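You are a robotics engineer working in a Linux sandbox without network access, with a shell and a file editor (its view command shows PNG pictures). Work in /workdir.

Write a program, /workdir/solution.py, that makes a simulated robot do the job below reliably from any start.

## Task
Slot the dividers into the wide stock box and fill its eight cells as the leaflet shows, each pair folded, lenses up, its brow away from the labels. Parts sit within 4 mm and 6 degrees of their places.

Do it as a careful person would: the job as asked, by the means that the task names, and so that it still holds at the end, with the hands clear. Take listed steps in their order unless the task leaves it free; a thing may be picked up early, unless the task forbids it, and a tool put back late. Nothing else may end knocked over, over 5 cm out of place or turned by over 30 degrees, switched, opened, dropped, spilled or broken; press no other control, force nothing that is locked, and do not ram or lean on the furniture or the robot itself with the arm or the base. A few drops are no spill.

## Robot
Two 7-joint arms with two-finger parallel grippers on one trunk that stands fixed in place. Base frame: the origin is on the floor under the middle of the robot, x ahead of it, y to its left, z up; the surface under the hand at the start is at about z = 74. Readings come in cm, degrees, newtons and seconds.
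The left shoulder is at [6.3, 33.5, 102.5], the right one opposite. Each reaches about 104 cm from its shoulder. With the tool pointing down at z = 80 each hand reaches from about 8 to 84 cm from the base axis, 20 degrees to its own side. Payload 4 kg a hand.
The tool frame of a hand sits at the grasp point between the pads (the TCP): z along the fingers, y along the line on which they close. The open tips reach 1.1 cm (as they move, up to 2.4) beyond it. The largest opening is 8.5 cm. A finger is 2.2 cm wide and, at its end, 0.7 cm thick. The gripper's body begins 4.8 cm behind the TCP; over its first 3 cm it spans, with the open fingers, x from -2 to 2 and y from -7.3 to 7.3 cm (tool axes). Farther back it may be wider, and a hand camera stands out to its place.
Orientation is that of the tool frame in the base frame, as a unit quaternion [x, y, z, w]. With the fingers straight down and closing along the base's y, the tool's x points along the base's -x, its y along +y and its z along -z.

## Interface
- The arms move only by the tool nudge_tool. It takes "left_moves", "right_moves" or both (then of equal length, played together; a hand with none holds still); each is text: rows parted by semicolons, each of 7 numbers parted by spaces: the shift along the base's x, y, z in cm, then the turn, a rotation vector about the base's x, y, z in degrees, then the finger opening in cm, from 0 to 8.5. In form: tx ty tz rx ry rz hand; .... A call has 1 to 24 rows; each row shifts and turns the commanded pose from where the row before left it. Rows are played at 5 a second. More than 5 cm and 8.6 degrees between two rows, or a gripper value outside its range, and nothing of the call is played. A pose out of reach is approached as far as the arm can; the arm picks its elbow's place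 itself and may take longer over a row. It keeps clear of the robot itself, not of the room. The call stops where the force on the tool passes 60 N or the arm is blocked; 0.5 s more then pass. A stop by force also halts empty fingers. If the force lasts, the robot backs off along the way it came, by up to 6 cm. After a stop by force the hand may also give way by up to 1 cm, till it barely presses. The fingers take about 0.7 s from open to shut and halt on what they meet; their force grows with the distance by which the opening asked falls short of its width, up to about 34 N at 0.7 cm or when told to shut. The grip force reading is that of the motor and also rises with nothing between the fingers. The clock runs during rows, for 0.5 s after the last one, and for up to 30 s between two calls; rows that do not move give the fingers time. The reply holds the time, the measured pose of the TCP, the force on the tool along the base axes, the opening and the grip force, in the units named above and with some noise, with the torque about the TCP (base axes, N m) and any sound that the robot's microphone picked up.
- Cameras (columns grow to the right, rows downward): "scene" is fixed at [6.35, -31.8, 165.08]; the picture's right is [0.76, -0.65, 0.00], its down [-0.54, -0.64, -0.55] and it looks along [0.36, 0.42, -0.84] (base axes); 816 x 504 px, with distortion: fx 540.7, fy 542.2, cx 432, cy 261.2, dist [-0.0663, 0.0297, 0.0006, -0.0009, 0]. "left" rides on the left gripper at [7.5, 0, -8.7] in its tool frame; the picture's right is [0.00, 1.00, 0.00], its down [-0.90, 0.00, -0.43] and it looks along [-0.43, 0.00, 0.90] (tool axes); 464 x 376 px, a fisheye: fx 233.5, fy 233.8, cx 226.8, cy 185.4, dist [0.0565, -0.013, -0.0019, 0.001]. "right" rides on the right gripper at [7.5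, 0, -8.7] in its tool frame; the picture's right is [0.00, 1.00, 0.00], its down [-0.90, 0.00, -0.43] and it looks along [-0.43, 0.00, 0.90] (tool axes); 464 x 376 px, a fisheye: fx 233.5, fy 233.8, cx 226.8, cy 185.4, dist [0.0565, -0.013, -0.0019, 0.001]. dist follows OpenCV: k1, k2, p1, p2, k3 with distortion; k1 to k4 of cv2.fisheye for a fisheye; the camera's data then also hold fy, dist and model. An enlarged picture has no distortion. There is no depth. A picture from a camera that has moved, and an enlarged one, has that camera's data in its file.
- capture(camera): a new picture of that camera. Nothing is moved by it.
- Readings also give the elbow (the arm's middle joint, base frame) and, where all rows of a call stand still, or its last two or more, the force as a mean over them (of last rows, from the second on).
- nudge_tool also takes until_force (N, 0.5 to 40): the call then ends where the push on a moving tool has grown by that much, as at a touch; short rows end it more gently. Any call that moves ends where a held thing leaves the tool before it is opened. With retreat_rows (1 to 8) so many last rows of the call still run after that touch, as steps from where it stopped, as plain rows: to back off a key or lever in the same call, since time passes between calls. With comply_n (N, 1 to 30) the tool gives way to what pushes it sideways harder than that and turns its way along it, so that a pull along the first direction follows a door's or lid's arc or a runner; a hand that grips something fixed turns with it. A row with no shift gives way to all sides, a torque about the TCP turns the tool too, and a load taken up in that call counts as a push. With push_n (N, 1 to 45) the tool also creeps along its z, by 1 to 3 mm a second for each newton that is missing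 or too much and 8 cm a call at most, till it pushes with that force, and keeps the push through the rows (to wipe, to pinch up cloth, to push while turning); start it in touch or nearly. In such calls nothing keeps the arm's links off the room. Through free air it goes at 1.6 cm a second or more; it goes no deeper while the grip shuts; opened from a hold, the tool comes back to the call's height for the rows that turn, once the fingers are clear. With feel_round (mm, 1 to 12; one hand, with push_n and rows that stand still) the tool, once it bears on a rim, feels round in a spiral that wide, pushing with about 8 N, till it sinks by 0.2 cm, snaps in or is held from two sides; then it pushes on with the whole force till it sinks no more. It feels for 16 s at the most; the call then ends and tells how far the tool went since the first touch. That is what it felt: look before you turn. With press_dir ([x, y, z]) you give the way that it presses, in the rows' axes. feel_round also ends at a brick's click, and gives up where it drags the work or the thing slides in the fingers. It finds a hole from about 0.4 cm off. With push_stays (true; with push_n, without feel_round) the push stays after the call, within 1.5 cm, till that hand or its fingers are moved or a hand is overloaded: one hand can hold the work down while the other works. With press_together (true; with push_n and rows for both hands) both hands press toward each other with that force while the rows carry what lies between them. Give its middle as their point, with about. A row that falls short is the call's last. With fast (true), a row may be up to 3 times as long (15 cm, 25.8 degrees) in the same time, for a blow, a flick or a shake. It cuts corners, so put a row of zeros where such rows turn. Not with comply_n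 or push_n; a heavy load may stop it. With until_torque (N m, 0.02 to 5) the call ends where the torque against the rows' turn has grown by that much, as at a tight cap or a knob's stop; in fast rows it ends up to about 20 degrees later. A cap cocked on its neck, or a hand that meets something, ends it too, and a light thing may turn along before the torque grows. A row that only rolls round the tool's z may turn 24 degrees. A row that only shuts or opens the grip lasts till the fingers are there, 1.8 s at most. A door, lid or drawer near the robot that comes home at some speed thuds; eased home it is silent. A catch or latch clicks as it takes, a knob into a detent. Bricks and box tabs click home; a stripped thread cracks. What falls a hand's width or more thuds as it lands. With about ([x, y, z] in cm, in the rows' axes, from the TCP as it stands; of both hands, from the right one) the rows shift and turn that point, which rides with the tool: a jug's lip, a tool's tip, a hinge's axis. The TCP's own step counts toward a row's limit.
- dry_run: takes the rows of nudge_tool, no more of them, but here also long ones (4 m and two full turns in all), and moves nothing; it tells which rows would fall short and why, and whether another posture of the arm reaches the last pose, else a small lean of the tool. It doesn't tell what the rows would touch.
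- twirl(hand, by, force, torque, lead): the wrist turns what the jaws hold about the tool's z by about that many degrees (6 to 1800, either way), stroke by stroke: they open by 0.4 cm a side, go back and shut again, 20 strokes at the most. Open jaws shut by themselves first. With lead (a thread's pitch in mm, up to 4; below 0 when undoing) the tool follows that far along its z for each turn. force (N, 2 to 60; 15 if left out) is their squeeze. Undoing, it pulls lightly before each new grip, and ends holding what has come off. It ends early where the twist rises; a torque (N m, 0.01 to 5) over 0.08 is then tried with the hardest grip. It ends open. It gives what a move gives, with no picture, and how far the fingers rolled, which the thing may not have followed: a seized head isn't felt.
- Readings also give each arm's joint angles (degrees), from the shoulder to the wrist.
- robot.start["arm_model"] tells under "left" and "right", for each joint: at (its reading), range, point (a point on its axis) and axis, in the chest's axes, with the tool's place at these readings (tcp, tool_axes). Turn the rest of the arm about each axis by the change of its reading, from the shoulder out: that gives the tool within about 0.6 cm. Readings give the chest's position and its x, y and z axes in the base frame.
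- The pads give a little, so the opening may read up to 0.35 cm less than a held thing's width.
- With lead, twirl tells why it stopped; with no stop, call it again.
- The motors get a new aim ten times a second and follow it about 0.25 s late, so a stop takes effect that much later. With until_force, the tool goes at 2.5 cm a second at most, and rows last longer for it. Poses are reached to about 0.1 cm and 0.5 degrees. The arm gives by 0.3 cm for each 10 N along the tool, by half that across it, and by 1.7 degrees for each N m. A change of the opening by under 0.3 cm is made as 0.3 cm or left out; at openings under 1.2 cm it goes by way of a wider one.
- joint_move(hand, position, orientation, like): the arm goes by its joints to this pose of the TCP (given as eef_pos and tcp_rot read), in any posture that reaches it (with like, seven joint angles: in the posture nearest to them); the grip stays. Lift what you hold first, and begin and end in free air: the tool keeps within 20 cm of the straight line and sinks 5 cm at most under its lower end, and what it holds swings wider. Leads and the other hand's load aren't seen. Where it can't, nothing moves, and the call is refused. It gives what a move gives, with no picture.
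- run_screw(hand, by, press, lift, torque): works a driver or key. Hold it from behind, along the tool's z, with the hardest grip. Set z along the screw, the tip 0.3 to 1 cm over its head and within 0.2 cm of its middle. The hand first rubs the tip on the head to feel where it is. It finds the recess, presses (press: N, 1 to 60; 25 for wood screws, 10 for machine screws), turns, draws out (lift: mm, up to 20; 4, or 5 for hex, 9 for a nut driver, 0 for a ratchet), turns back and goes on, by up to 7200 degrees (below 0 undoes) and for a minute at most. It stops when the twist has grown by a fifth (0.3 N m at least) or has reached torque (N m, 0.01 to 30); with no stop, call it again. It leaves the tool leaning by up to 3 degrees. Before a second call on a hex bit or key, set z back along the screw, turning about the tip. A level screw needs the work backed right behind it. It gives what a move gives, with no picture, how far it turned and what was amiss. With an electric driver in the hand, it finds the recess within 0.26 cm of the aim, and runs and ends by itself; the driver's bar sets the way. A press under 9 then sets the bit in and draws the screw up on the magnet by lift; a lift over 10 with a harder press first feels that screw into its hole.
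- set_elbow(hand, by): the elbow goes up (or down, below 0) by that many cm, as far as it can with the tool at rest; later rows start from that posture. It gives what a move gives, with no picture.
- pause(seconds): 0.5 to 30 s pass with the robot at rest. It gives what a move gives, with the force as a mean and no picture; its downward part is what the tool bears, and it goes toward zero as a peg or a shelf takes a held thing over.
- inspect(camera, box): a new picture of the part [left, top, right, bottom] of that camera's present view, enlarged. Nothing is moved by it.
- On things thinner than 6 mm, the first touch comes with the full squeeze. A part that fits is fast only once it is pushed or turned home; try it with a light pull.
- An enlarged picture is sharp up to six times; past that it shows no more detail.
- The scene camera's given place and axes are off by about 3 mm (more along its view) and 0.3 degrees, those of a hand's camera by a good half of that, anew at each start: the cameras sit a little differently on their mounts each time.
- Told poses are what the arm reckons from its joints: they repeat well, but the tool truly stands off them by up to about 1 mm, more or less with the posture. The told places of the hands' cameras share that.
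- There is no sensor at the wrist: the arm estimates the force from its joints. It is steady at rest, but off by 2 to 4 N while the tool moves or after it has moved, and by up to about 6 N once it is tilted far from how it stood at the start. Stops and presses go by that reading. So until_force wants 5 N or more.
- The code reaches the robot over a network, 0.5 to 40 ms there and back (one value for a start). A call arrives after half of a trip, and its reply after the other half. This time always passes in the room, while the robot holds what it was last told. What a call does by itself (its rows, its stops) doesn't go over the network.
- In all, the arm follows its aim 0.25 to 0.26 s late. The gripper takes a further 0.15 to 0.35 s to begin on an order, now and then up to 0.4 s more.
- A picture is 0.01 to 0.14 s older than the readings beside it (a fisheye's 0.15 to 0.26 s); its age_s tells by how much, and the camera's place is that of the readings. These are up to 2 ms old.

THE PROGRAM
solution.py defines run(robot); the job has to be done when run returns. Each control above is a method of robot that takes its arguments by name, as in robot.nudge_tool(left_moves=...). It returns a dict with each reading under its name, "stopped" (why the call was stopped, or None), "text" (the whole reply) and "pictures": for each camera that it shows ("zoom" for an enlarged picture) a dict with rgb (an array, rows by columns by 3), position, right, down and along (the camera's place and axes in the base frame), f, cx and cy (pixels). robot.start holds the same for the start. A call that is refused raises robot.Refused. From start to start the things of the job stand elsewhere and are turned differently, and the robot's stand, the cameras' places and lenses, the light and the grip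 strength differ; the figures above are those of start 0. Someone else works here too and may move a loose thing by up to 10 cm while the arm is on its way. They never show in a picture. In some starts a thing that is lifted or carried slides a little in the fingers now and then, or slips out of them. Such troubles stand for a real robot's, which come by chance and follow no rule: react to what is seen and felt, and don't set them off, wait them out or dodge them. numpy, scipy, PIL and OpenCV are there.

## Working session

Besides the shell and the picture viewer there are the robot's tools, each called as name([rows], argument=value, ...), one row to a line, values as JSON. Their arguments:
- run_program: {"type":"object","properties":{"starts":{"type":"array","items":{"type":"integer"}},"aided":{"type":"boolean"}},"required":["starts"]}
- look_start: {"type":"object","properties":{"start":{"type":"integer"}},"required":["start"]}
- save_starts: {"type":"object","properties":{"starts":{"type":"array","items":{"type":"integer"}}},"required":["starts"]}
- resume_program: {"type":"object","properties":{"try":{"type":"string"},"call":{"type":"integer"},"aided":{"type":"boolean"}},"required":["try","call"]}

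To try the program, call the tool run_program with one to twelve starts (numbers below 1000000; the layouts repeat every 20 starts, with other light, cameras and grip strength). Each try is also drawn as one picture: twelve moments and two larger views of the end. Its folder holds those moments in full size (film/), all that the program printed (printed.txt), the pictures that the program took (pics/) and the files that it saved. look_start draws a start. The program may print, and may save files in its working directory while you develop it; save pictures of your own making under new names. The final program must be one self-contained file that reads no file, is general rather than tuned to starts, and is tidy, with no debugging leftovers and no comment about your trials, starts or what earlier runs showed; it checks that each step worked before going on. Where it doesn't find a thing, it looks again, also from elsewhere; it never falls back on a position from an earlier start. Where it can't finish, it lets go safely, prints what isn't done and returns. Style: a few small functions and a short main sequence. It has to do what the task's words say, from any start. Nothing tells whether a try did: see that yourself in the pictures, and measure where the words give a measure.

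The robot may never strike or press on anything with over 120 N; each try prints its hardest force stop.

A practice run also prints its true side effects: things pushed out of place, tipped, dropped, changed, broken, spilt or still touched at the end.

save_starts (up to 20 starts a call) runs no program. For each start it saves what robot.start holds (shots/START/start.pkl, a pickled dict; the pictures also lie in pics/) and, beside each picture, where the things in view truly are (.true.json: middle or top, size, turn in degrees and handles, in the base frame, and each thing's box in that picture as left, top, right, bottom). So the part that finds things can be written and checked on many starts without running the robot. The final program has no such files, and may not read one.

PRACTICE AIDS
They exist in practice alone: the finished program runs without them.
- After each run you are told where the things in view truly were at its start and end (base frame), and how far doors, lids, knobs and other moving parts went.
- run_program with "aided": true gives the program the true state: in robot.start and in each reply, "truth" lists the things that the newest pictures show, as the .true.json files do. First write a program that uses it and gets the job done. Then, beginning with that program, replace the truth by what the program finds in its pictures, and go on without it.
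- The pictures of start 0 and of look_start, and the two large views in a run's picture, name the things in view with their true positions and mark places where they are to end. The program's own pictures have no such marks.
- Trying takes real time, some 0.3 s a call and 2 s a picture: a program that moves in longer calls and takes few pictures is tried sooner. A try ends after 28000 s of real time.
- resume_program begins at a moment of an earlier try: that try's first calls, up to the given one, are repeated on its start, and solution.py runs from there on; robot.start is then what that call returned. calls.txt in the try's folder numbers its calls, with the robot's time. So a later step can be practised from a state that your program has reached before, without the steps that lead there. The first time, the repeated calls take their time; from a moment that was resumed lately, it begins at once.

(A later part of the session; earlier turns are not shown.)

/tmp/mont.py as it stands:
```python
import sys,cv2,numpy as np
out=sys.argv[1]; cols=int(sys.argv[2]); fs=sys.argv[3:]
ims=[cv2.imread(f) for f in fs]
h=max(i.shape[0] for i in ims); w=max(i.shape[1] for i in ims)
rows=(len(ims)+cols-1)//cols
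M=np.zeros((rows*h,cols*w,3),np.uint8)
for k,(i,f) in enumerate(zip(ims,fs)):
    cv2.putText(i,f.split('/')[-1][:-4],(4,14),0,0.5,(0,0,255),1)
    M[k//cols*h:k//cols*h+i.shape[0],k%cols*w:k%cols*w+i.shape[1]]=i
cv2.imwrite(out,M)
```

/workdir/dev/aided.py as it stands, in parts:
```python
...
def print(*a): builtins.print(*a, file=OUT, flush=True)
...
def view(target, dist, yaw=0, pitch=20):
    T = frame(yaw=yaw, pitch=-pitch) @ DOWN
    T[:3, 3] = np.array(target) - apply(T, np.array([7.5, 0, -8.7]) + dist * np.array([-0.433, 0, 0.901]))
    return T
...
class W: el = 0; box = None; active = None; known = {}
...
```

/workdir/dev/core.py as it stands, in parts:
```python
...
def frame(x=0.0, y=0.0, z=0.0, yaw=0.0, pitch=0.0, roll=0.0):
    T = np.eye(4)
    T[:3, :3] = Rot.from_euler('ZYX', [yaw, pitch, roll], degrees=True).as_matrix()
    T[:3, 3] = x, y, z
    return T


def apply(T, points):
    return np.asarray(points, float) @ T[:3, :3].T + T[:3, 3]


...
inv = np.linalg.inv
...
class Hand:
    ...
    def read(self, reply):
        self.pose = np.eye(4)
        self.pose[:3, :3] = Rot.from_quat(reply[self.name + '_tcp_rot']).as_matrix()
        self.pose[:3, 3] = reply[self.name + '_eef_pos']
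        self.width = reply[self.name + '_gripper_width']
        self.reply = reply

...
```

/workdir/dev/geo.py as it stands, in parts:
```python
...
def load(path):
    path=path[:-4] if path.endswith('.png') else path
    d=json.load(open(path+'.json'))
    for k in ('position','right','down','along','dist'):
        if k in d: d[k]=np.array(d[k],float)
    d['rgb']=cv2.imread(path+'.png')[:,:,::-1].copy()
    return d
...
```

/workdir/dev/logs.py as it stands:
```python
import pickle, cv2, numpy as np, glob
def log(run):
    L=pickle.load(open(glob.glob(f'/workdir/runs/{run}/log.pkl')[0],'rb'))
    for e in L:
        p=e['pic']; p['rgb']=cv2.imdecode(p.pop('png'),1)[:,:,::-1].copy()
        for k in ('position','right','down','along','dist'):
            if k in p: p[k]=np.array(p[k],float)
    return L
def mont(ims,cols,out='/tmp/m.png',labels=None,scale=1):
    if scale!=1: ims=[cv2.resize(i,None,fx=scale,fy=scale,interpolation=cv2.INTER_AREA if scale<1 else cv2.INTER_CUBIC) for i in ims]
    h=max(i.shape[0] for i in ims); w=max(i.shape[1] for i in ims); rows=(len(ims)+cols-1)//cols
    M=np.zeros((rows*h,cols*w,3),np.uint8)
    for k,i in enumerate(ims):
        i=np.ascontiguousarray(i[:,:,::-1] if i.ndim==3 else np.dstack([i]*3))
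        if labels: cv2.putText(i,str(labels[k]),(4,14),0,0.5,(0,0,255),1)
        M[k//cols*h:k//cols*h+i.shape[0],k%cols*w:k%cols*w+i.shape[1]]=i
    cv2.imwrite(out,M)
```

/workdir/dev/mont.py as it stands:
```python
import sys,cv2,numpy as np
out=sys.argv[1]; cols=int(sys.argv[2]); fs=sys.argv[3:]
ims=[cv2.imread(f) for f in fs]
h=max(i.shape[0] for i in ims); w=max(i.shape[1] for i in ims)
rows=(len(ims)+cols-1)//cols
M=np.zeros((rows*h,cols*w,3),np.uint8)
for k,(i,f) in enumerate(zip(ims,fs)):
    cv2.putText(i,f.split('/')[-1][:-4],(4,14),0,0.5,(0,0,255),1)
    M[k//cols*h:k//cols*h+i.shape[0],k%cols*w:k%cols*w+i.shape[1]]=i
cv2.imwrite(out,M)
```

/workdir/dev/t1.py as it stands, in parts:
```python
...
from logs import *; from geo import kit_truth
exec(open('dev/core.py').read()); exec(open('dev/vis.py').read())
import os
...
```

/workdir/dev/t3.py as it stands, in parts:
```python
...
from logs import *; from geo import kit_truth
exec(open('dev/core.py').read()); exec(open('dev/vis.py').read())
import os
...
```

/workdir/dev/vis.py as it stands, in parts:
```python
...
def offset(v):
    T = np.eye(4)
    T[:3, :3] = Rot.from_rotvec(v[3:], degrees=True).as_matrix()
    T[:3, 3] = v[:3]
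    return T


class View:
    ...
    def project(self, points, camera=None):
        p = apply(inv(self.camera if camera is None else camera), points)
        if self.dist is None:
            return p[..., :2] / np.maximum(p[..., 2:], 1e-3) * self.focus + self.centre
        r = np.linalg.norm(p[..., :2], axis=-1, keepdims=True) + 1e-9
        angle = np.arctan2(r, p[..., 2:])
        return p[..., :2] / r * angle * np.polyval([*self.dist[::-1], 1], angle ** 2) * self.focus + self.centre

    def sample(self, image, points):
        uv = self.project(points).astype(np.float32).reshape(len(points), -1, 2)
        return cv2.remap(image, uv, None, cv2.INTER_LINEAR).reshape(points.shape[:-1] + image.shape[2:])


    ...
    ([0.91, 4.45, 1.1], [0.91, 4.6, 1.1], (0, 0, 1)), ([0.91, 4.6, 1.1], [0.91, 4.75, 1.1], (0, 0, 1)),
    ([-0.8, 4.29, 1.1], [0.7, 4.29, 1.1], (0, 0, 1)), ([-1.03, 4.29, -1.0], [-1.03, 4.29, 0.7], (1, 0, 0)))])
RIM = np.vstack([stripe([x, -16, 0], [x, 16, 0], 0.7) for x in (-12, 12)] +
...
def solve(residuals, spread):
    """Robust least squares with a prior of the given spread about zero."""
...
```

```bash
cd /workdir && python - <<'E'
s=open('dev/vis.py').read()
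s=s.replace("0.91, 4","0.96, 4").replace("4.29, 1.1], [0.7, 4.29","4.23, 1.1], [0.7, 4.23").replace("[-1.03, 4.29, -1.0], [-1.03, 4.29, 0.7]","[-1.08, 4.25, -1.0], [-1.08, 4.23, 0.7]")
open('dev/vis.py','w').write(s)
E
python dev/t1.py | tail -7; python - <<'E'
import sys; sys.path.insert(0,'dev')
from logs import *; from geo import *
import json,os
for f in sorted(os.listdir('runs/005_start3/pics')):
    if f.endswith('zoom.json'):
        d=json.load(open('runs/005_start3/pics/'+f)); print(f[:3],d['position'],d['along'],d['f'],end=' | ')
E
python dev/mont.py /tmp/m.png 6 runs/005_start3/pics/*zoom.png; python -c "
import cv2;i=cv2.imread('/tmp/m.png');print(i.shape);cv2.imwrite('/tmp/m.png',cv2.resize(i,None,fx=0.6,fy=0.6,interpolation=cv2.INTER_AREA))"
```

```text
013_start7 right [ 0.22 -0.08 -0.04  0.02  0.04 -0.07] 10 0.006 [ 0.11  0.11 -0.06 -0.08] [ 0.04  0.06 -0.16 -0.09]
[-0.001 -0.008  0.     0.004  0.001 -0.037] [0.122 0.121 0.178 0.03  0.036 0.077]
[-0.002  0.016 -0.006 -0.005  0.007  0.007  0.009 -0.005 -0.001 -0.001
 -0.002  0.005]
[[ 0.104  0.085 -0.101  0.065]
 [ 0.071  0.052 -0.063  0.085]] [[0.096 0.117 0.108 0.118]
 [0.072 0.071 0.061 0.128]]
004 [35.36, -1.22, 106.94] [-0.0022, 0.0032, -1.0] 305.0 | 005 [35.35, -1.22, 106.94] [-0.0021, 0.0034, -1.0] 907.2 | 006 [35.35, -1.22, 106.94] [-0.002, 0.0036, -1.0] 1171.1 | 007 [35.35, -1.23, 106.95] [-0.0019, 0.0037, -1.0] 917.8 | 008 [35.35, -1.23, 106.95] [-0.0019, 0.0038, -1.0] 909.1 | 009 [35.35, -1.23, 106.95] [-0.0018, 0.0039, -1.0] 1167.9 | 010 [35.35, -1.24, 106.95] [-0.0017, 0.0041, -1.0] 917.8 | 012 [35.6, -28.09, 101.02] [-0.0034, 0.0026, -1.0] 680.4 | 013 [35.6, -28.08, 101.02] [-0.0034, 0.0024, -1.0] 1367.2 | 015 [44.01, -27.97, 101.0] [-0.0064, 0.0013, -1.0] 680.4 | 016 [44.0, -27.96, 100.99]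 [-0.0059, 0.0013, -1.0] 1367.2 | 019 [37.87, -42.99, 103.03] [0.0058, -0.0029, -1.0] 380.9 | 021 [37.99, -24.52, 98.18] [0.0043, -0.5774, -0.8165] 360.5 | 022 [37.99, -24.52, 98.18] [0.0045, -0.5774, -0.8165] 1367.2 | 023 [37.98, -24.52, 98.18] [0.0047, -0.5774, -0.8164] 1229.4 | 024 [37.98, -24.52, 98.18] [0.0049, -0.5774, -0.8165] 833.0 | 025 [37.97, -24.52, 98.18] [0.0051, -0.5774, -0.8165] 779.7 | 030 [45.33, -11.88, 100.27] [0.7069, -0.0013, -0.7073] 734.7 | 031 [45.33, -11.89, 100.27] [0.707, -0.0013, -0.7072] 1348.1 | 032 [45.33, -11.89, 100.27] [0.7072, -0.0014, -0.7071] 1348.1 | 034 [34.85, -1.24, 99.37] [0.557, -0.0014, -0.8306] 271.8 | 037 [33.63, -28.13, 91.68] [0.7701, 0.0082, -0.6379] 680.4 | 038 [33.63, -28.13, 91.68] [0.77, 0.008, -0.6379] 576.6 | (1856, 2784, 3)
```

View /tmp/m.png

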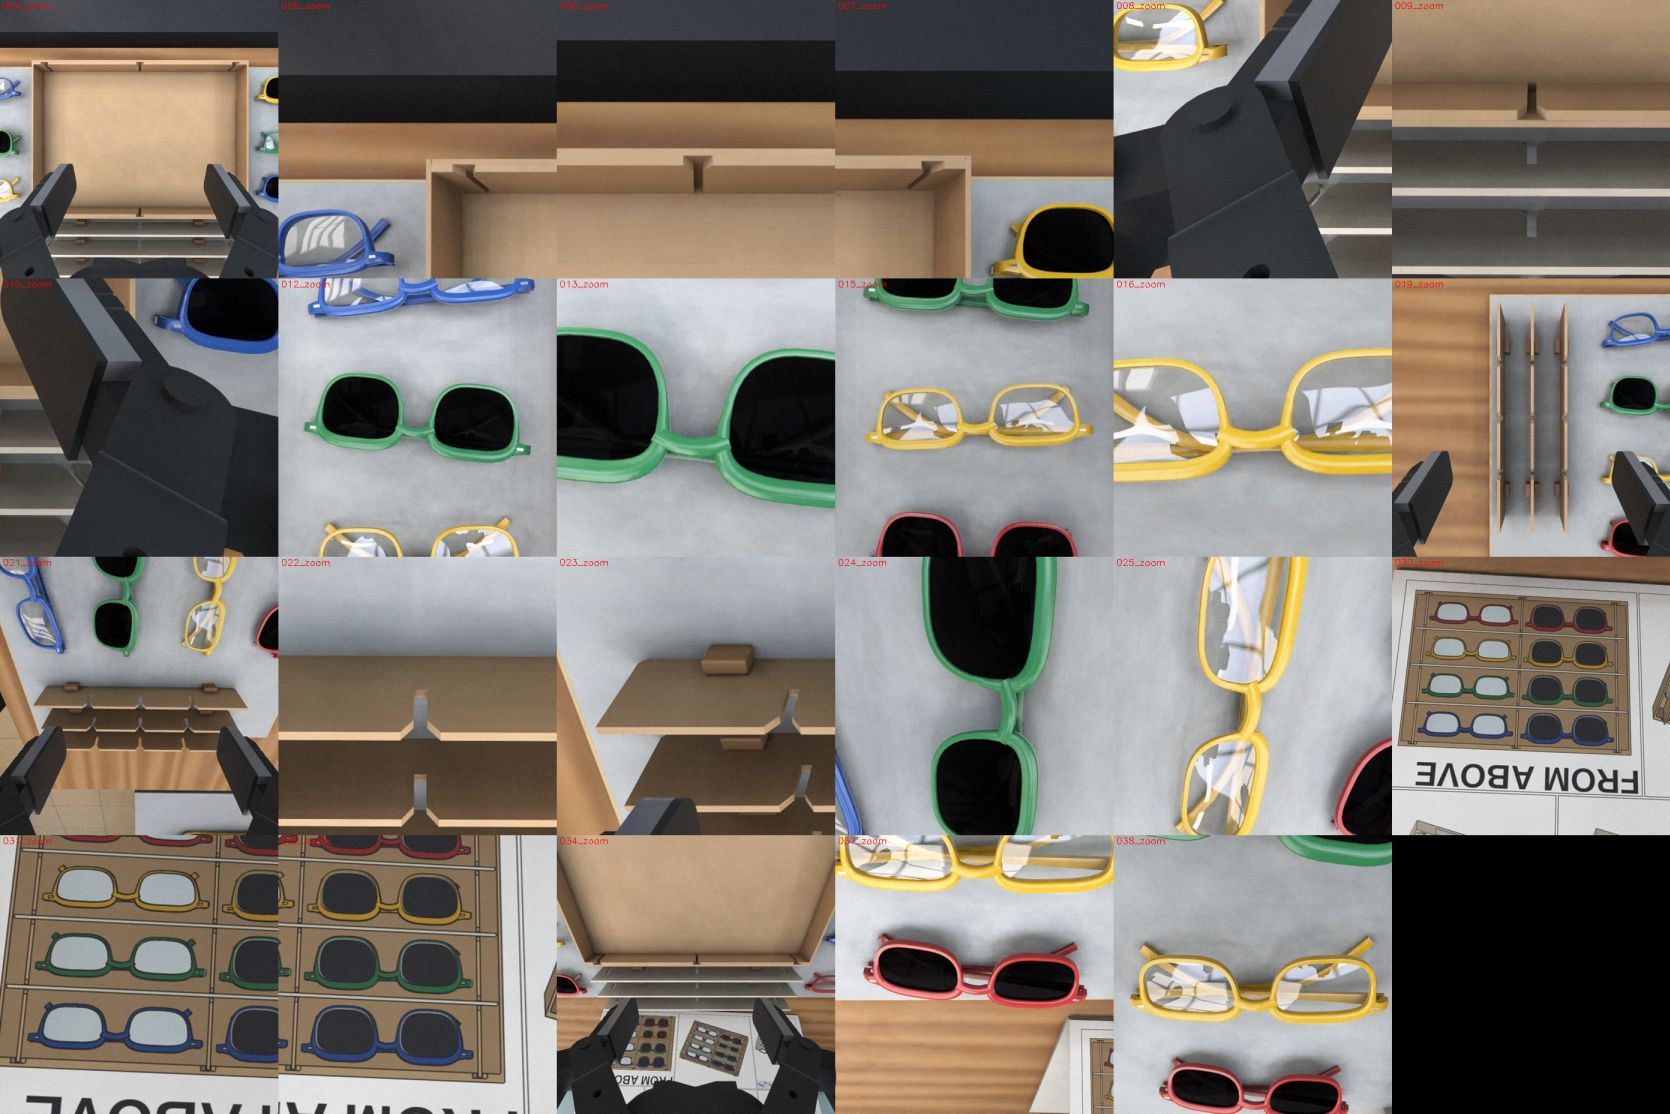

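```bash
cd /workdir && cat > dev/t4.py <<'E'
import sys,time,os; sys.path.insert(0,'dev')
from logs import *
exec(open('dev/core.py').read()); exec(open('dev/vis.py').read())
H=np.zeros((300,300))
for run in sorted(os.listdir('runs')):
    if run[:3] not in('012','013'): continue
    for e in log(run)[10::3]:
        v=View(e['pic'],np.eye(4)); l=v.log[v.log.max(2)>4.1]
        H+=np.histogram2d(l[:,1]-l[:,2],l[:,0]-l[:,1],300,[[-1.2,1.8],[-1.2,1.8]])[0]
im=cv2.applyColorMap((np.log1p(H)/np.log1p(H.max())*255).astype(np.uint8),cv2.COLORMAP_TURBO)
im=cv2.resize(im,None,fx=3,fy=3,interpolation=0)
for k in np.arange(-1,1.8,0.25):
    p=int((k+1.2)*300); cv2.line(im,(p,0),(p,900),(255,255,255),1); cv2.line(im,(0,p),(900,p),(255,255,255),1)
    cv2.putText(im,'%.2f'%k,(p+2,12),0,0.4,(255,255,255)); cv2.putText(im,'%.2f'%k,(2,p-2),0,0.4,(255,255,255))
cv2.imwrite('/tmp/m.png',im)
E
python dev/t4.py
```

```text
(no output)
```

View /tmp/m.png

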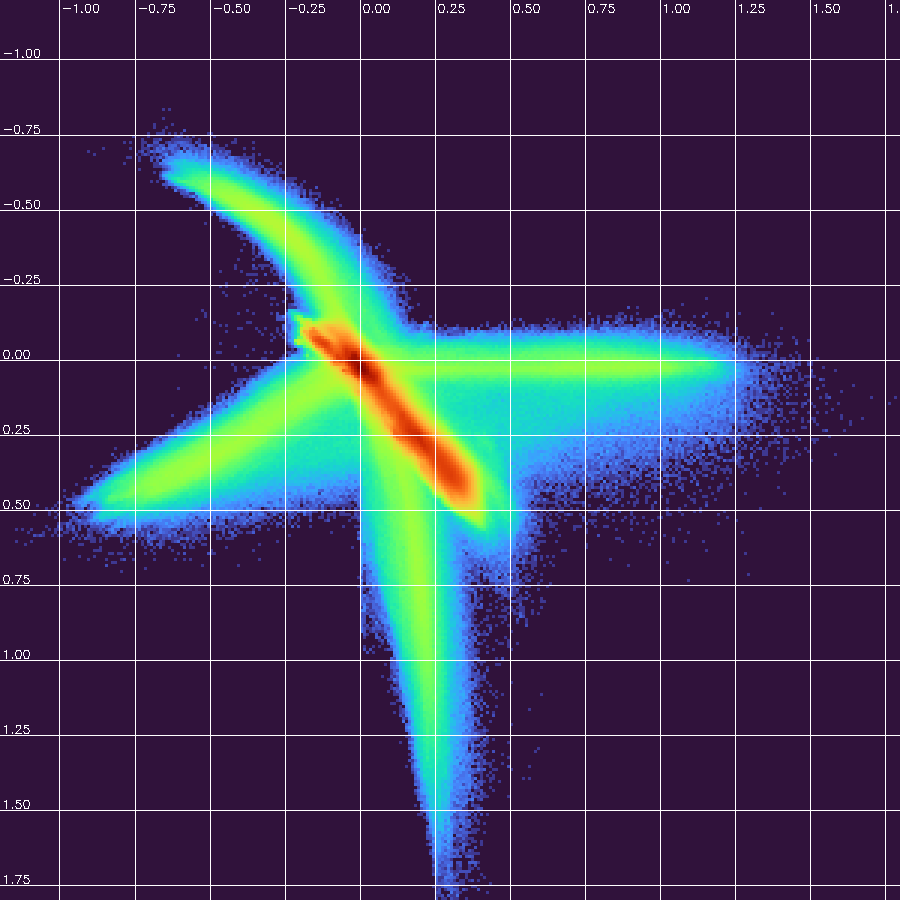

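```bash
cd /workdir && cat >> dev/vis.py <<'E'


def tint(view, colour):
    """Mask of the pixels that have this frame colour."""
    u, v = view.log[..., 0] - view.log[..., 1], view.log[..., 1] - view.log[..., 2]
    tests = {'red': (u, u - 0.8 * v), 'yellow': (v - 1.3 * u, 4 * u), 'blue': (-v, -v - u * 0.5),
             'green': (0.7 * v - 0.85 * u, 4 * v, 0.25 - 2.5 * u)}[colour]
    return (np.min(tests, axis=0) > 0.25) & (view.log.max(2) > 3.7)
E
cat > dev/gdata.py <<'E'
import sys,time,os; sys.path.insert(0,'dev')
from logs import *
exec(open('dev/core.py').read()); exec(open('dev/vis.py').read())
cal=pickle.load(open('dev/cal.pkl','rb'))
D=[]
for run in sorted(os.listdir('runs')):
    if run[:3] not in('012','013'): continue
    for i,e in enumerate(log(run)):
        if run=='013_start11' and e['hand']=='right': continue
        v=View(e['pic'],cal[run,e['hand']])
        for t in e['truth']:
            if 'glasses' not in t['name'] or t['tilt']!=5 or t['centre'][2] not in (76.2,75.3): continue
            T=frame(*t['centre'],t['yaw']+90)
            uv=v.project(apply(T,[[x,y,z] for x in(-3,3) for y in(-7.6,7.6) for z in(-1.6,1.5)]))
            if uv.min()<0 or uv[:,0].max()>463 or uv[:,1].max()>v.rgb.shape[0]-1: continue
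            c=apply(inv(v.camera),T[:3,3]); res=v.focus[0]/np.linalg.norm(c)
            if res<8: continue
            m=tint(v,t['name'].split()[0]); hull=np.zeros(m.shape,np.uint8); cv2.fillConvexPoly(hull,cv2.convexHull(uv.astype(np.int32)),1)
            m&=hull>0; area=m.sum()/res**2
            if area<9: continue
            vv=View.__new__(View); vv.camera=v.camera; vv.focus=v.focus; vv.centre=v.centre; vv.dist=v.dist
            D.append(dict(run=run,i=i,tag=e['tag'],name=t['name'],T=T,view=vv.__dict__,mask=np.packbits(m),shape=m.shape,res=res,area=area,cam=apply(inv(T),v.camera[:3,3])))
pickle.dump(D,open('dev/gdata.pkl','wb')); print(len(D))
E
python dev/gdata.py; cat > dev/t5.py <<'E'
import sys,time,os; sys.path.insert(0,'dev')
from logs import *
exec(open('dev/core.py').read()); exec(open('dev/vis.py').read())
D=pickle.load(open('dev/gdata.pkl','rb')); rng=np.random.default_rng(0); ims=[]
g=np.stack(np.meshgrid(np.arange(3,-3,-.08),np.arange(7.4,-7.4,-.08),np.arange(1.8,-1.8,-.08),indexing='ij'),-1)
for kind in('sun','reading'):
    S=[d for d in D if kind in d['name']]; dirs=np.array([d['cam']/np.linalg.norm(d['cam']) for d in S])
    w=np.array([d['res'] for d in S])**2/(np.exp(-((dirs[:,None]-dirs)**2).sum(2)/0.03).sum(1)); acc=0
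    for k in rng.choice(len(S),120,p=w/w.sum(),replace=False):
        d=S[k]; v=View.__new__(View); v.__dict__=d['view']; m=np.unpackbits(d['mask'])[:np.prod(d['shape'])].reshape(d['shape']).astype(np.float32)
        acc=acc+v.sample(m,apply(d['T'],g))/120
    print(kind,len(S),np.degrees(np.arccos(dirs[:,2])).max(),acc.max())
    f=lambda a:cv2.applyColorMap((np.clip(a,0,1)*255).astype(np.uint8),cv2.COLORMAP_TURBO)[:,:,::-1]
    top=cv2.resize(f(acc.max(2)),None,fx=5,fy=5); side=cv2.resize(f(acc.max(0).T),None,fx=5,fy=5); low=cv2.resize(f(acc[:,:,24:].max(2)),None,fx=5,fy=5)
    out=[]
    for im,v0 in((top,3),(side,1.8),(low,3)):
        im=im.copy()
        for y in range(-7,8): p=int((7.44-y)*62.5); cv2.line(im,(p,0),(p,im.shape[0]),(255,255,255),1); cv2.putText(im,str(y),(p+2,12),0,0.45,(255,255,255))
        for x in range(-3,4): p=int((v0+.04-x)*62.5); cv2.line(im,(0,p),(im.shape[1],p),(255,255,255),1); cv2.putText(im,str(x),(2,p-2),0,0.45,(255,255,255))
        out.append(im)
    ims.append(np.vstack(out))
mont(ims,2)
E
python dev/t5.py
```

```text
613
sun 293 60.6143986824109 0.9916661
reading 320 56.23166665284063 0.9977208
```

View /tmp/m.png

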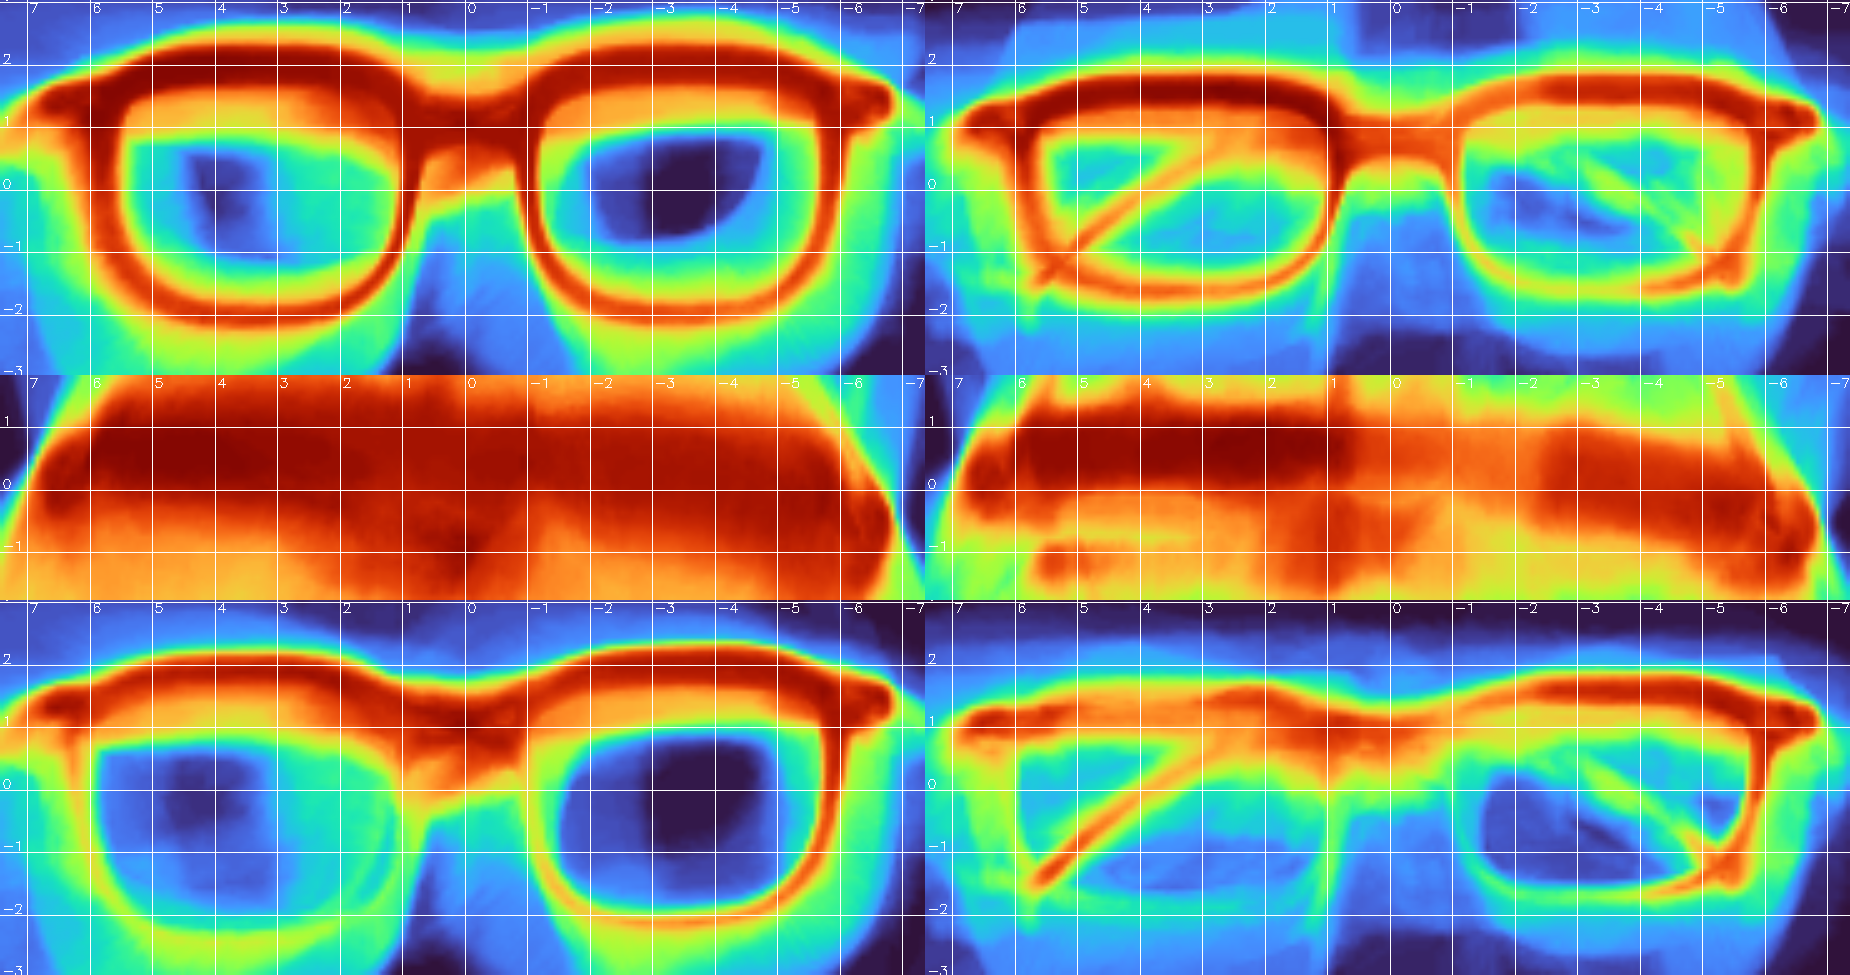

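```bash
cd /workdir && python - <<'E'
s=open('dev/vis.py').read()
s=s.replace("""    def sample(self, image""","""    def rays(self, uv):
        p = (np.asarray(uv, float) - self.centre) / self.focus
        r = np.linalg.norm(p, axis=1, keepdims=True) + 1e-9
        table = np.linspace(0, 1.5, 300)
        angle = np.arctan(r) if self.dist is None else np.interp(r, table * np.polyval([*self.dist[::-1], 1], table ** 2), table)
        return np.c_[p / r * np.sin(angle), np.cos(angle)] @ self.camera[:3, :3].T

    def sample(self, image""")
s+='''

def unit(v):
    return v / np.linalg.norm(v, axis=-1, keepdims=True)
'''
open('dev/vis.py','w').write(s)
E
cat > dev/t6.py <<'E'
import sys,time,os; sys.path.insert(0,'dev')
from logs import *
exec(open('dev/core.py').read()); exec(open('dev/vis.py').read())
np.set_printoptions(precision=2,suppress=True,linewidth=150)
D=pickle.load(open('dev/gdata.pkl','rb')); rng=np.random.default_rng(0)
rim=np.array([(1.9,3.5),(1.8,4.9),(1.3,5.75),(0,5.8),(-1.2,5.55),(-1.85,4.8),(-2.02,3.4),(-1.8,1.9),(-1.0,1.15),(0,0.92),(1.0,1.0),(1.7,2.0)])
rim=np.c_[rim,0.55-0.016*rim[:,1]**2]
base=np.vstack([rim,[(.8,.9,.55),(.85,0,.7),(1.3,5.8,0),(1.3,6.7,-.3)],[(1.3,6.5,-.5),(1.25,0.5,-.55),(.7,-2.5,-.55),(-1.4,-5.6,-.6)],[(1.3,-6.5,-.5),(1.25,-.5,-1.1),(.7,2.5,-1.3),(-1.4,5.6,-1.7)]])
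lines=[(list(range(12))+[0],1),(list(range(12))+[0],-1),([12,13],1),([12,13],-1),([14,15],1),([14,15],-1),([16,17,18,19],1),([20,21,22,23],1)]
def basis(C):
    B=[];S=[];Tn=[]
    for idx,s in lines:
        for a,b in zip(idx,idx[1:]):
            n=max(1,round(np.linalg.norm(C[a]-C[b])/0.1))
            for t in (np.arange(n)+.5)/n:
                w=np.zeros(len(C)); w[a]=1-t; w[b]=t; B.append(w); S.append([1,s,1]); Tn.append(unit(C[b]-C[a])*[1,s,1])
    return np.array(B),np.array(S),np.array(Tn)
out={}
for kind in('sun','reading'):
    C0=base*[1 if kind=='sun' else .8,1,1]; C=C0.copy()
    S=[d for d in D if kind in d['name']]; dirs=np.array([d['cam']/np.linalg.norm(d['cam']) for d in S])
    w=np.array([d['res'] for d in S])/(np.exp(-((dirs[:,None]-dirs)**2).sum(2)/0.03).sum(1))
    V=[]
    for k in rng.choice(len(S),150,p=w/w.sum(),replace=False):
        d=S[k]; v=View.__new__(View); v.__dict__=d['view']; m=np.unpackbits(d['mask'])[:np.prod(d['shape'])].reshape(d['shape'])
        uv=np.argwhere(m)[:,::-1]; uv=uv[rng.choice(len(uv),min(len(uv),1200),replace=False)]
        T=d['T']@frame(roll=5); V.append(dict(r=v.rays(uv)@T[:3,:3],c=apply(inv(T),v.camera[:3,3]),v=np.zeros(6)))
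    for it in range(25):
        B,Sg,Tn=basis(C); X=(B@C)*Sg; A=np.zeros((C.size,C.size)); b=np.zeros(C.size); rs=[]
        for o in V:
            E=inv(offset(o['v'])); c=apply(E,o['c']); r=o['r']@E[:3,:3].T
            j=cKDTree(unit(X-c)).query(r)[1]; n=unit(np.cross(r,Tn[j])); e=((X[j]-c)*n).sum(1)
            dist=np.linalg.norm(np.cross(X[j]-c,r),axis=1); W=1/(1+(dist/0.4)**4)*60/len(e)/0.15**2
            J=np.c_[n,np.cross(X[j],n)*np.pi/180]; P=np.diag(1/np.array([.07,.07,.07,.3,.3,.35])**2)
            G=(B[j][:,:,None]*(n*Sg[j])[:,None,:]).reshape(len(j),-1)
            H=inv(J.T@(J*W[:,None])+P); g=J.T@(W*e)+P@o['v']; K=G.T@(J*W[:,None])
            A+=G.T@(G*W[:,None])-K@H@K.T; b+=G.T@(W*e)-K@H@g; o['v']=o['v']-H@g; rs.append(np.median(dist))
        P=np.eye(C.size)/0.05**2; P[40,40]=1e8
        C=C-np.linalg.solve(A+P,b+P@(C-C0).ravel()).reshape(-1,3)
    print(kind,np.mean(rs),np.mean([o['v'] for o in V],0),np.std([o['v'] for o in V],0)); out[kind]=C
print(np.c_[out['sun'],out['reading']]); pickle.dump(out,open('dev/gmodel.pkl','wb'))
E
python dev/t6.py
```

```text
sun 0.11654007693683563 [ 0.02 -0.01  0.02 -0.06 -0.01  0.01] [0.08 0.06 0.05 0.04 0.04 0.07]
reading 0.10232982226808514 [ 0.01 -0.01  0.02 -0.06 -0.01 -0.05] [0.08 0.05 0.05 0.04 0.04 0.1 ]
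[[ 2.12  3.49  0.3   1.61  3.51  0.49]
 [ 2.07  5.16  0.33  1.59  4.93  0.4 ]
 [ 1.23  5.68  0.19  1.18  5.99  0.39]
 [ 0.15  5.92  0.25 -0.03  5.86  0.18]
 [-1.23  5.55  0.21 -1.01  5.59  0.15]
 [-1.89  4.81  0.29 -1.55  4.83  0.24]
 [-2.09  3.4   0.39 -1.68  3.39  0.39]
 [-1.88  1.88  0.48 -1.53  1.87  0.49]
 [-1.03  1.15  0.53 -0.85  1.13  0.53]
 [-0.02  0.94  0.6  -0.02  0.95  0.56]
 [ 1.17  0.98  0.68  1.1   0.86  0.62]
 [ 2.06  1.71  0.38  1.58  1.9   0.62]
 [ 0.58  0.75  0.53  0.39  0.77  0.53]
 [ 1.12  0.    0.56  0.79  0.    0.58]
 [ 1.    5.96  0.13  0.85  5.81 -0.05]
 [ 1.3   6.75 -0.16  0.97  6.72 -0.25]
 [ 1.59  6.49 -0.23  1.22  6.49 -0.47]
 [ 1.56  0.57 -0.34  0.99  0.51 -0.46]
 [ 0.8  -2.56 -0.65  0.76 -2.65 -0.65]
 [-1.33 -5.65 -0.62 -1.26 -5.5  -0.63]
 [ 1.63 -6.45 -0.14  1.28 -6.5  -0.49]
 [ 1.43 -0.52 -0.83  1.19 -0.48 -0.95]
 [ 0.66  2.5  -1.49  0.75  2.58 -1.39]
 [-1.33  5.63 -1.81 -1.3   5.48 -1.66]]
```

```bash
cd /workdir; ls -la . dev runs; cat dev/core.py
```

```text
.:
total 44
drwxr-xr-x  7 agent agent  4096 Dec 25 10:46 .
drwxr-xr-x 22 root  root   4096 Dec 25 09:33 ..
drwxr-xr-x  2 agent agent  4096 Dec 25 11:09 dev
drwxr-xr-x  2 agent agent  4096 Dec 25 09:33 pics
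drwxr-xr-x 28 agent agent  4096 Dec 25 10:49 runs
drwxr-xr-x 22 agent agent  4096 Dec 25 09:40 shots
-rw-r--r--  1 agent agent 15551 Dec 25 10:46 solution.py
drwxr-xr-x  3 agent agent  4096 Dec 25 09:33 start0

dev:
total 14836
drwxr-xr-x 2 agent agent     4096 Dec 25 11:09 .
drwxr-xr-x 7 agent agent     4096 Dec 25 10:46 ..
-rw-r--r-- 1 agent agent    12053 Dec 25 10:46 aided.py
-rw-r--r-- 1 agent agent     4942 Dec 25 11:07 cal.pkl
-rw-r--r-- 1 agent agent     3498 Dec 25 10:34 core.py
-rw-r--r-- 1 agent agent     1522 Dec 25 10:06 e1.py
-rw-r--r-- 1 agent agent 15094995 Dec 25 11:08 gdata.pkl
-rw-r--r-- 1 agent agent     1435 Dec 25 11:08 gdata.py
-rw-r--r-- 1 agent agent     3210 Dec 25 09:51 geo.py
-rw-r--r-- 1 agent agent     1360 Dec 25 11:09 gmodel.pkl
-rw-r--r-- 1 agent agent     3542 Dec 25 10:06 lib0.py
-rw-r--r-- 1 agent agent      952 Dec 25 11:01 logs.py
-rw-r--r-- 1 agent agent      439 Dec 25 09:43 mont.py
-rw-r--r-- 1 agent agent     1236 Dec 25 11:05 t1.py
-rw-r--r-- 1 agent agent      764 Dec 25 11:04 t2.py
-rw-r--r-- 1 agent agent     1333 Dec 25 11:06 t3.py
-rw-r--r-- 1 agent agent      842 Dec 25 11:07 t4.py
-rw-r--r-- 1 agent agent     1605 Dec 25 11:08 t5.py
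-rw-r--r-- 1 agent agent     2920 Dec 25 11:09 t6.py
-rw-r--r-- 1 agent agent     7047 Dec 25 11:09 vis.py

runs:
total 112
drwxr-xr-x 28 agent agent 4096 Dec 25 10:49 .
drwxr-xr-x  7 agent agent 4096 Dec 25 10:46 ..
drwxr-xr-x  3 agent agent 4096 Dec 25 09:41 002_start1
drwxr-xr-x  4 agent agent 4096 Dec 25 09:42 003_start3
drwxr-xr-x  4 agent agent 4096 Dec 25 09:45 004_start3
drwxr-xr-x  4 agent agent 4096 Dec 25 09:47 005_start3
drwxr-xr-x  4 agent agent 4096 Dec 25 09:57 006_start3
drwxr-xr-x  4 agent agent 4096 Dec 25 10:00 007_start3
drwxr-xr-x  4 agent agent 4096 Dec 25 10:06 008_start3
drwxr-xr-x  4 agent agent 4096 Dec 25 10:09 009_start3
drwxr-xr-x  4 agent agent 4096 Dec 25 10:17 010_start0
drwxr-xr-x  4 agent agent 4096 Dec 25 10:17 010_start1
drwxr-xr-x  4 agent agent 4096 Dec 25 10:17 010_start4
drwxr-xr-x  4 agent agent 4096 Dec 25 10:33 011_start0
drwxr-xr-x  4 agent agent 4096 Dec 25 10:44 012_start0
drwxr-xr-x  4 agent agent 4096 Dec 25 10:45 012_start1
drwxr-xr-x  4 agent agent 4096 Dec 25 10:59 013_start10
drwxr-xr-x  4 agent agent 4096 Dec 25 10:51 013_start11
drwxr-xr-x  4 agent agent 4096 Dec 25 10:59 013_start15
drwxr-xr-x  4 agent agent 4096 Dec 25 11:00 013_start16
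drwxr-xr-x  4 agent agent 4096 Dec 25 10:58 013_start17
drwxr-xr-x  4 agent agent 4096 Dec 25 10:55 013_start18
drwxr-xr-x  4 agent agent 4096 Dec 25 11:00 013_start19
drwxr-xr-x  4 agent agent 4096 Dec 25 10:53 013_start2
drwxr-xr-x  4 agent agent 4096 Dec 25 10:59 013_start4
drwxr-xr-x  4 agent agent 4096 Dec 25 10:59 013_start5
drwxr-xr-x  4 agent agent 4096 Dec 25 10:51 013_start6
drwxr-xr-x  4 agent agent 4096 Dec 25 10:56 013_start7
import cv2
import numpy as np
from scipy.spatial.transform import Rotation as Rot

SIDE = {'left': 1, 'right': -1}
WRIST = 31.0


def frame(x=0.0, y=0.0, z=0.0, yaw=0.0, pitch=0.0, roll=0.0):
    T = np.eye(4)
    T[:3, :3] = Rot.from_euler('ZYX', [yaw, pitch, roll], degrees=True).as_matrix()
    T[:3, 3] = x, y, z
    return T


def apply(T, points):
    return np.asarray(points, float) @ T[:3, :3].T + T[:3, 3]


def yaw_of(T):
    return np.degrees(np.arctan2(T[1, 0], T[0, 0]))


def wrap(angle):
    return (angle + 180) % 360 - 180


inv = np.linalg.inv
DOWN = frame(roll=180)


def tip_length(opening):
    return np.interp(opening, [1.4, 3.0, 5.3, 8.5], [2.4, 2.3, 2.03, 1.1])


class Hand:
    def __init__(self, robot, name):
        self.robot, self.name, self.side = robot, name, SIDE[name]
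        self.shoulder = np.array([6.3, 33.5 * self.side, 102.5])
        self.read(robot.start)
        self.opening = min(self.width, 8.5)

    def read(self, reply):
        self.pose = np.eye(4)
        self.pose[:3, :3] = Rot.from_quat(reply[self.name + '_tcp_rot']).as_matrix()
        self.pose[:3, 3] = reply[self.name + '_eef_pos']
        self.width = reply[self.name + '_gripper_width']
        self.reply = reply

    def bearing(self, T):
        wrist = apply(T, [0, 0, -WRIST]) - self.shoulder
        return np.degrees(np.arctan2(wrist[1], wrist[0]))

    def twist(self, T):
        across = np.degrees(np.arctan2(T[0, 1], -T[1, 1]))
        return wrap(across - self.bearing(T))

    def stretch(self, T):
        return np.linalg.norm(apply(T, [0, 0, -WRIST]) - self.shoulder)

    def reaches(self, T):
        return 27 < self.stretch(T) < 71.8 and abs(self.twist(T)) < 160

    def rows(self, A, B, step):
        spin = self.twist(B) + self.bearing(B) - self.twist(A) - self.bearing(A)
        start = Rot.from_matrix(A[:3, :3])
        rest = (Rot.from_matrix(B[:3, :3]) * (Rot.from_euler('z', spin, degrees=True) * start).inv()).as_rotvec()
        shift = B[:3, 3] - A[:3, 3]
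        n = int(np.ceil(max(1, np.linalg.norm(shift) / step, (abs(spin) + np.degrees(np.linalg.norm(rest))) / 8)))
        turns = [Rot.from_rotvec(rest * t) * Rot.from_euler('z', spin * t, degrees=True) for t in np.linspace(0, 1, n + 1)]
        return [[*shift / n, *(b * a.inv()).as_rotvec(degrees=True), self.opening] for a, b in zip(turns, turns[1:])]

    def play(self, rows, **limits):
        for i in range(0, len(rows), 24):
            text = '; '.join(' '.join('%.4f' % v for v in row) for row in rows[i:i + 24])
            self.read(self.robot.nudge_tool(**{self.name + '_moves': text}, **limits))
            if self.reply['stopped']:
                return False
        return True

    def go(self, *poses, step=4.0, **limits):
        rows = [row for A, B in zip((self.pose,) + poses, poses) for row in self.rows(A, B, step)]
        return self.play(rows, **limits) and np.linalg.norm(self.pose[:3, 3] - poses[-1][:3, 3]) < 0.5

    def settle(self, T):
        return self.go(T, T)

    def grip(self, opening):
        self.opening = opening
        self.play([[0] * 6 + [opening]] * 3)

    def swing(self, T):
        like = [self.bearing(T), 30, 0, 90, 0, 60, self.twist(T)]
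        like = [like[0] * -self.side] + like[1:6] + [like[6] * -self.side]
        self.read(self.robot.joint_move(hand=self.name, position=T[:3, 3].tolist(), like=[float(a) for a in like],
                                        orientation=Rot.from_matrix(T[:3, :3]).as_quat().tolist()))
```

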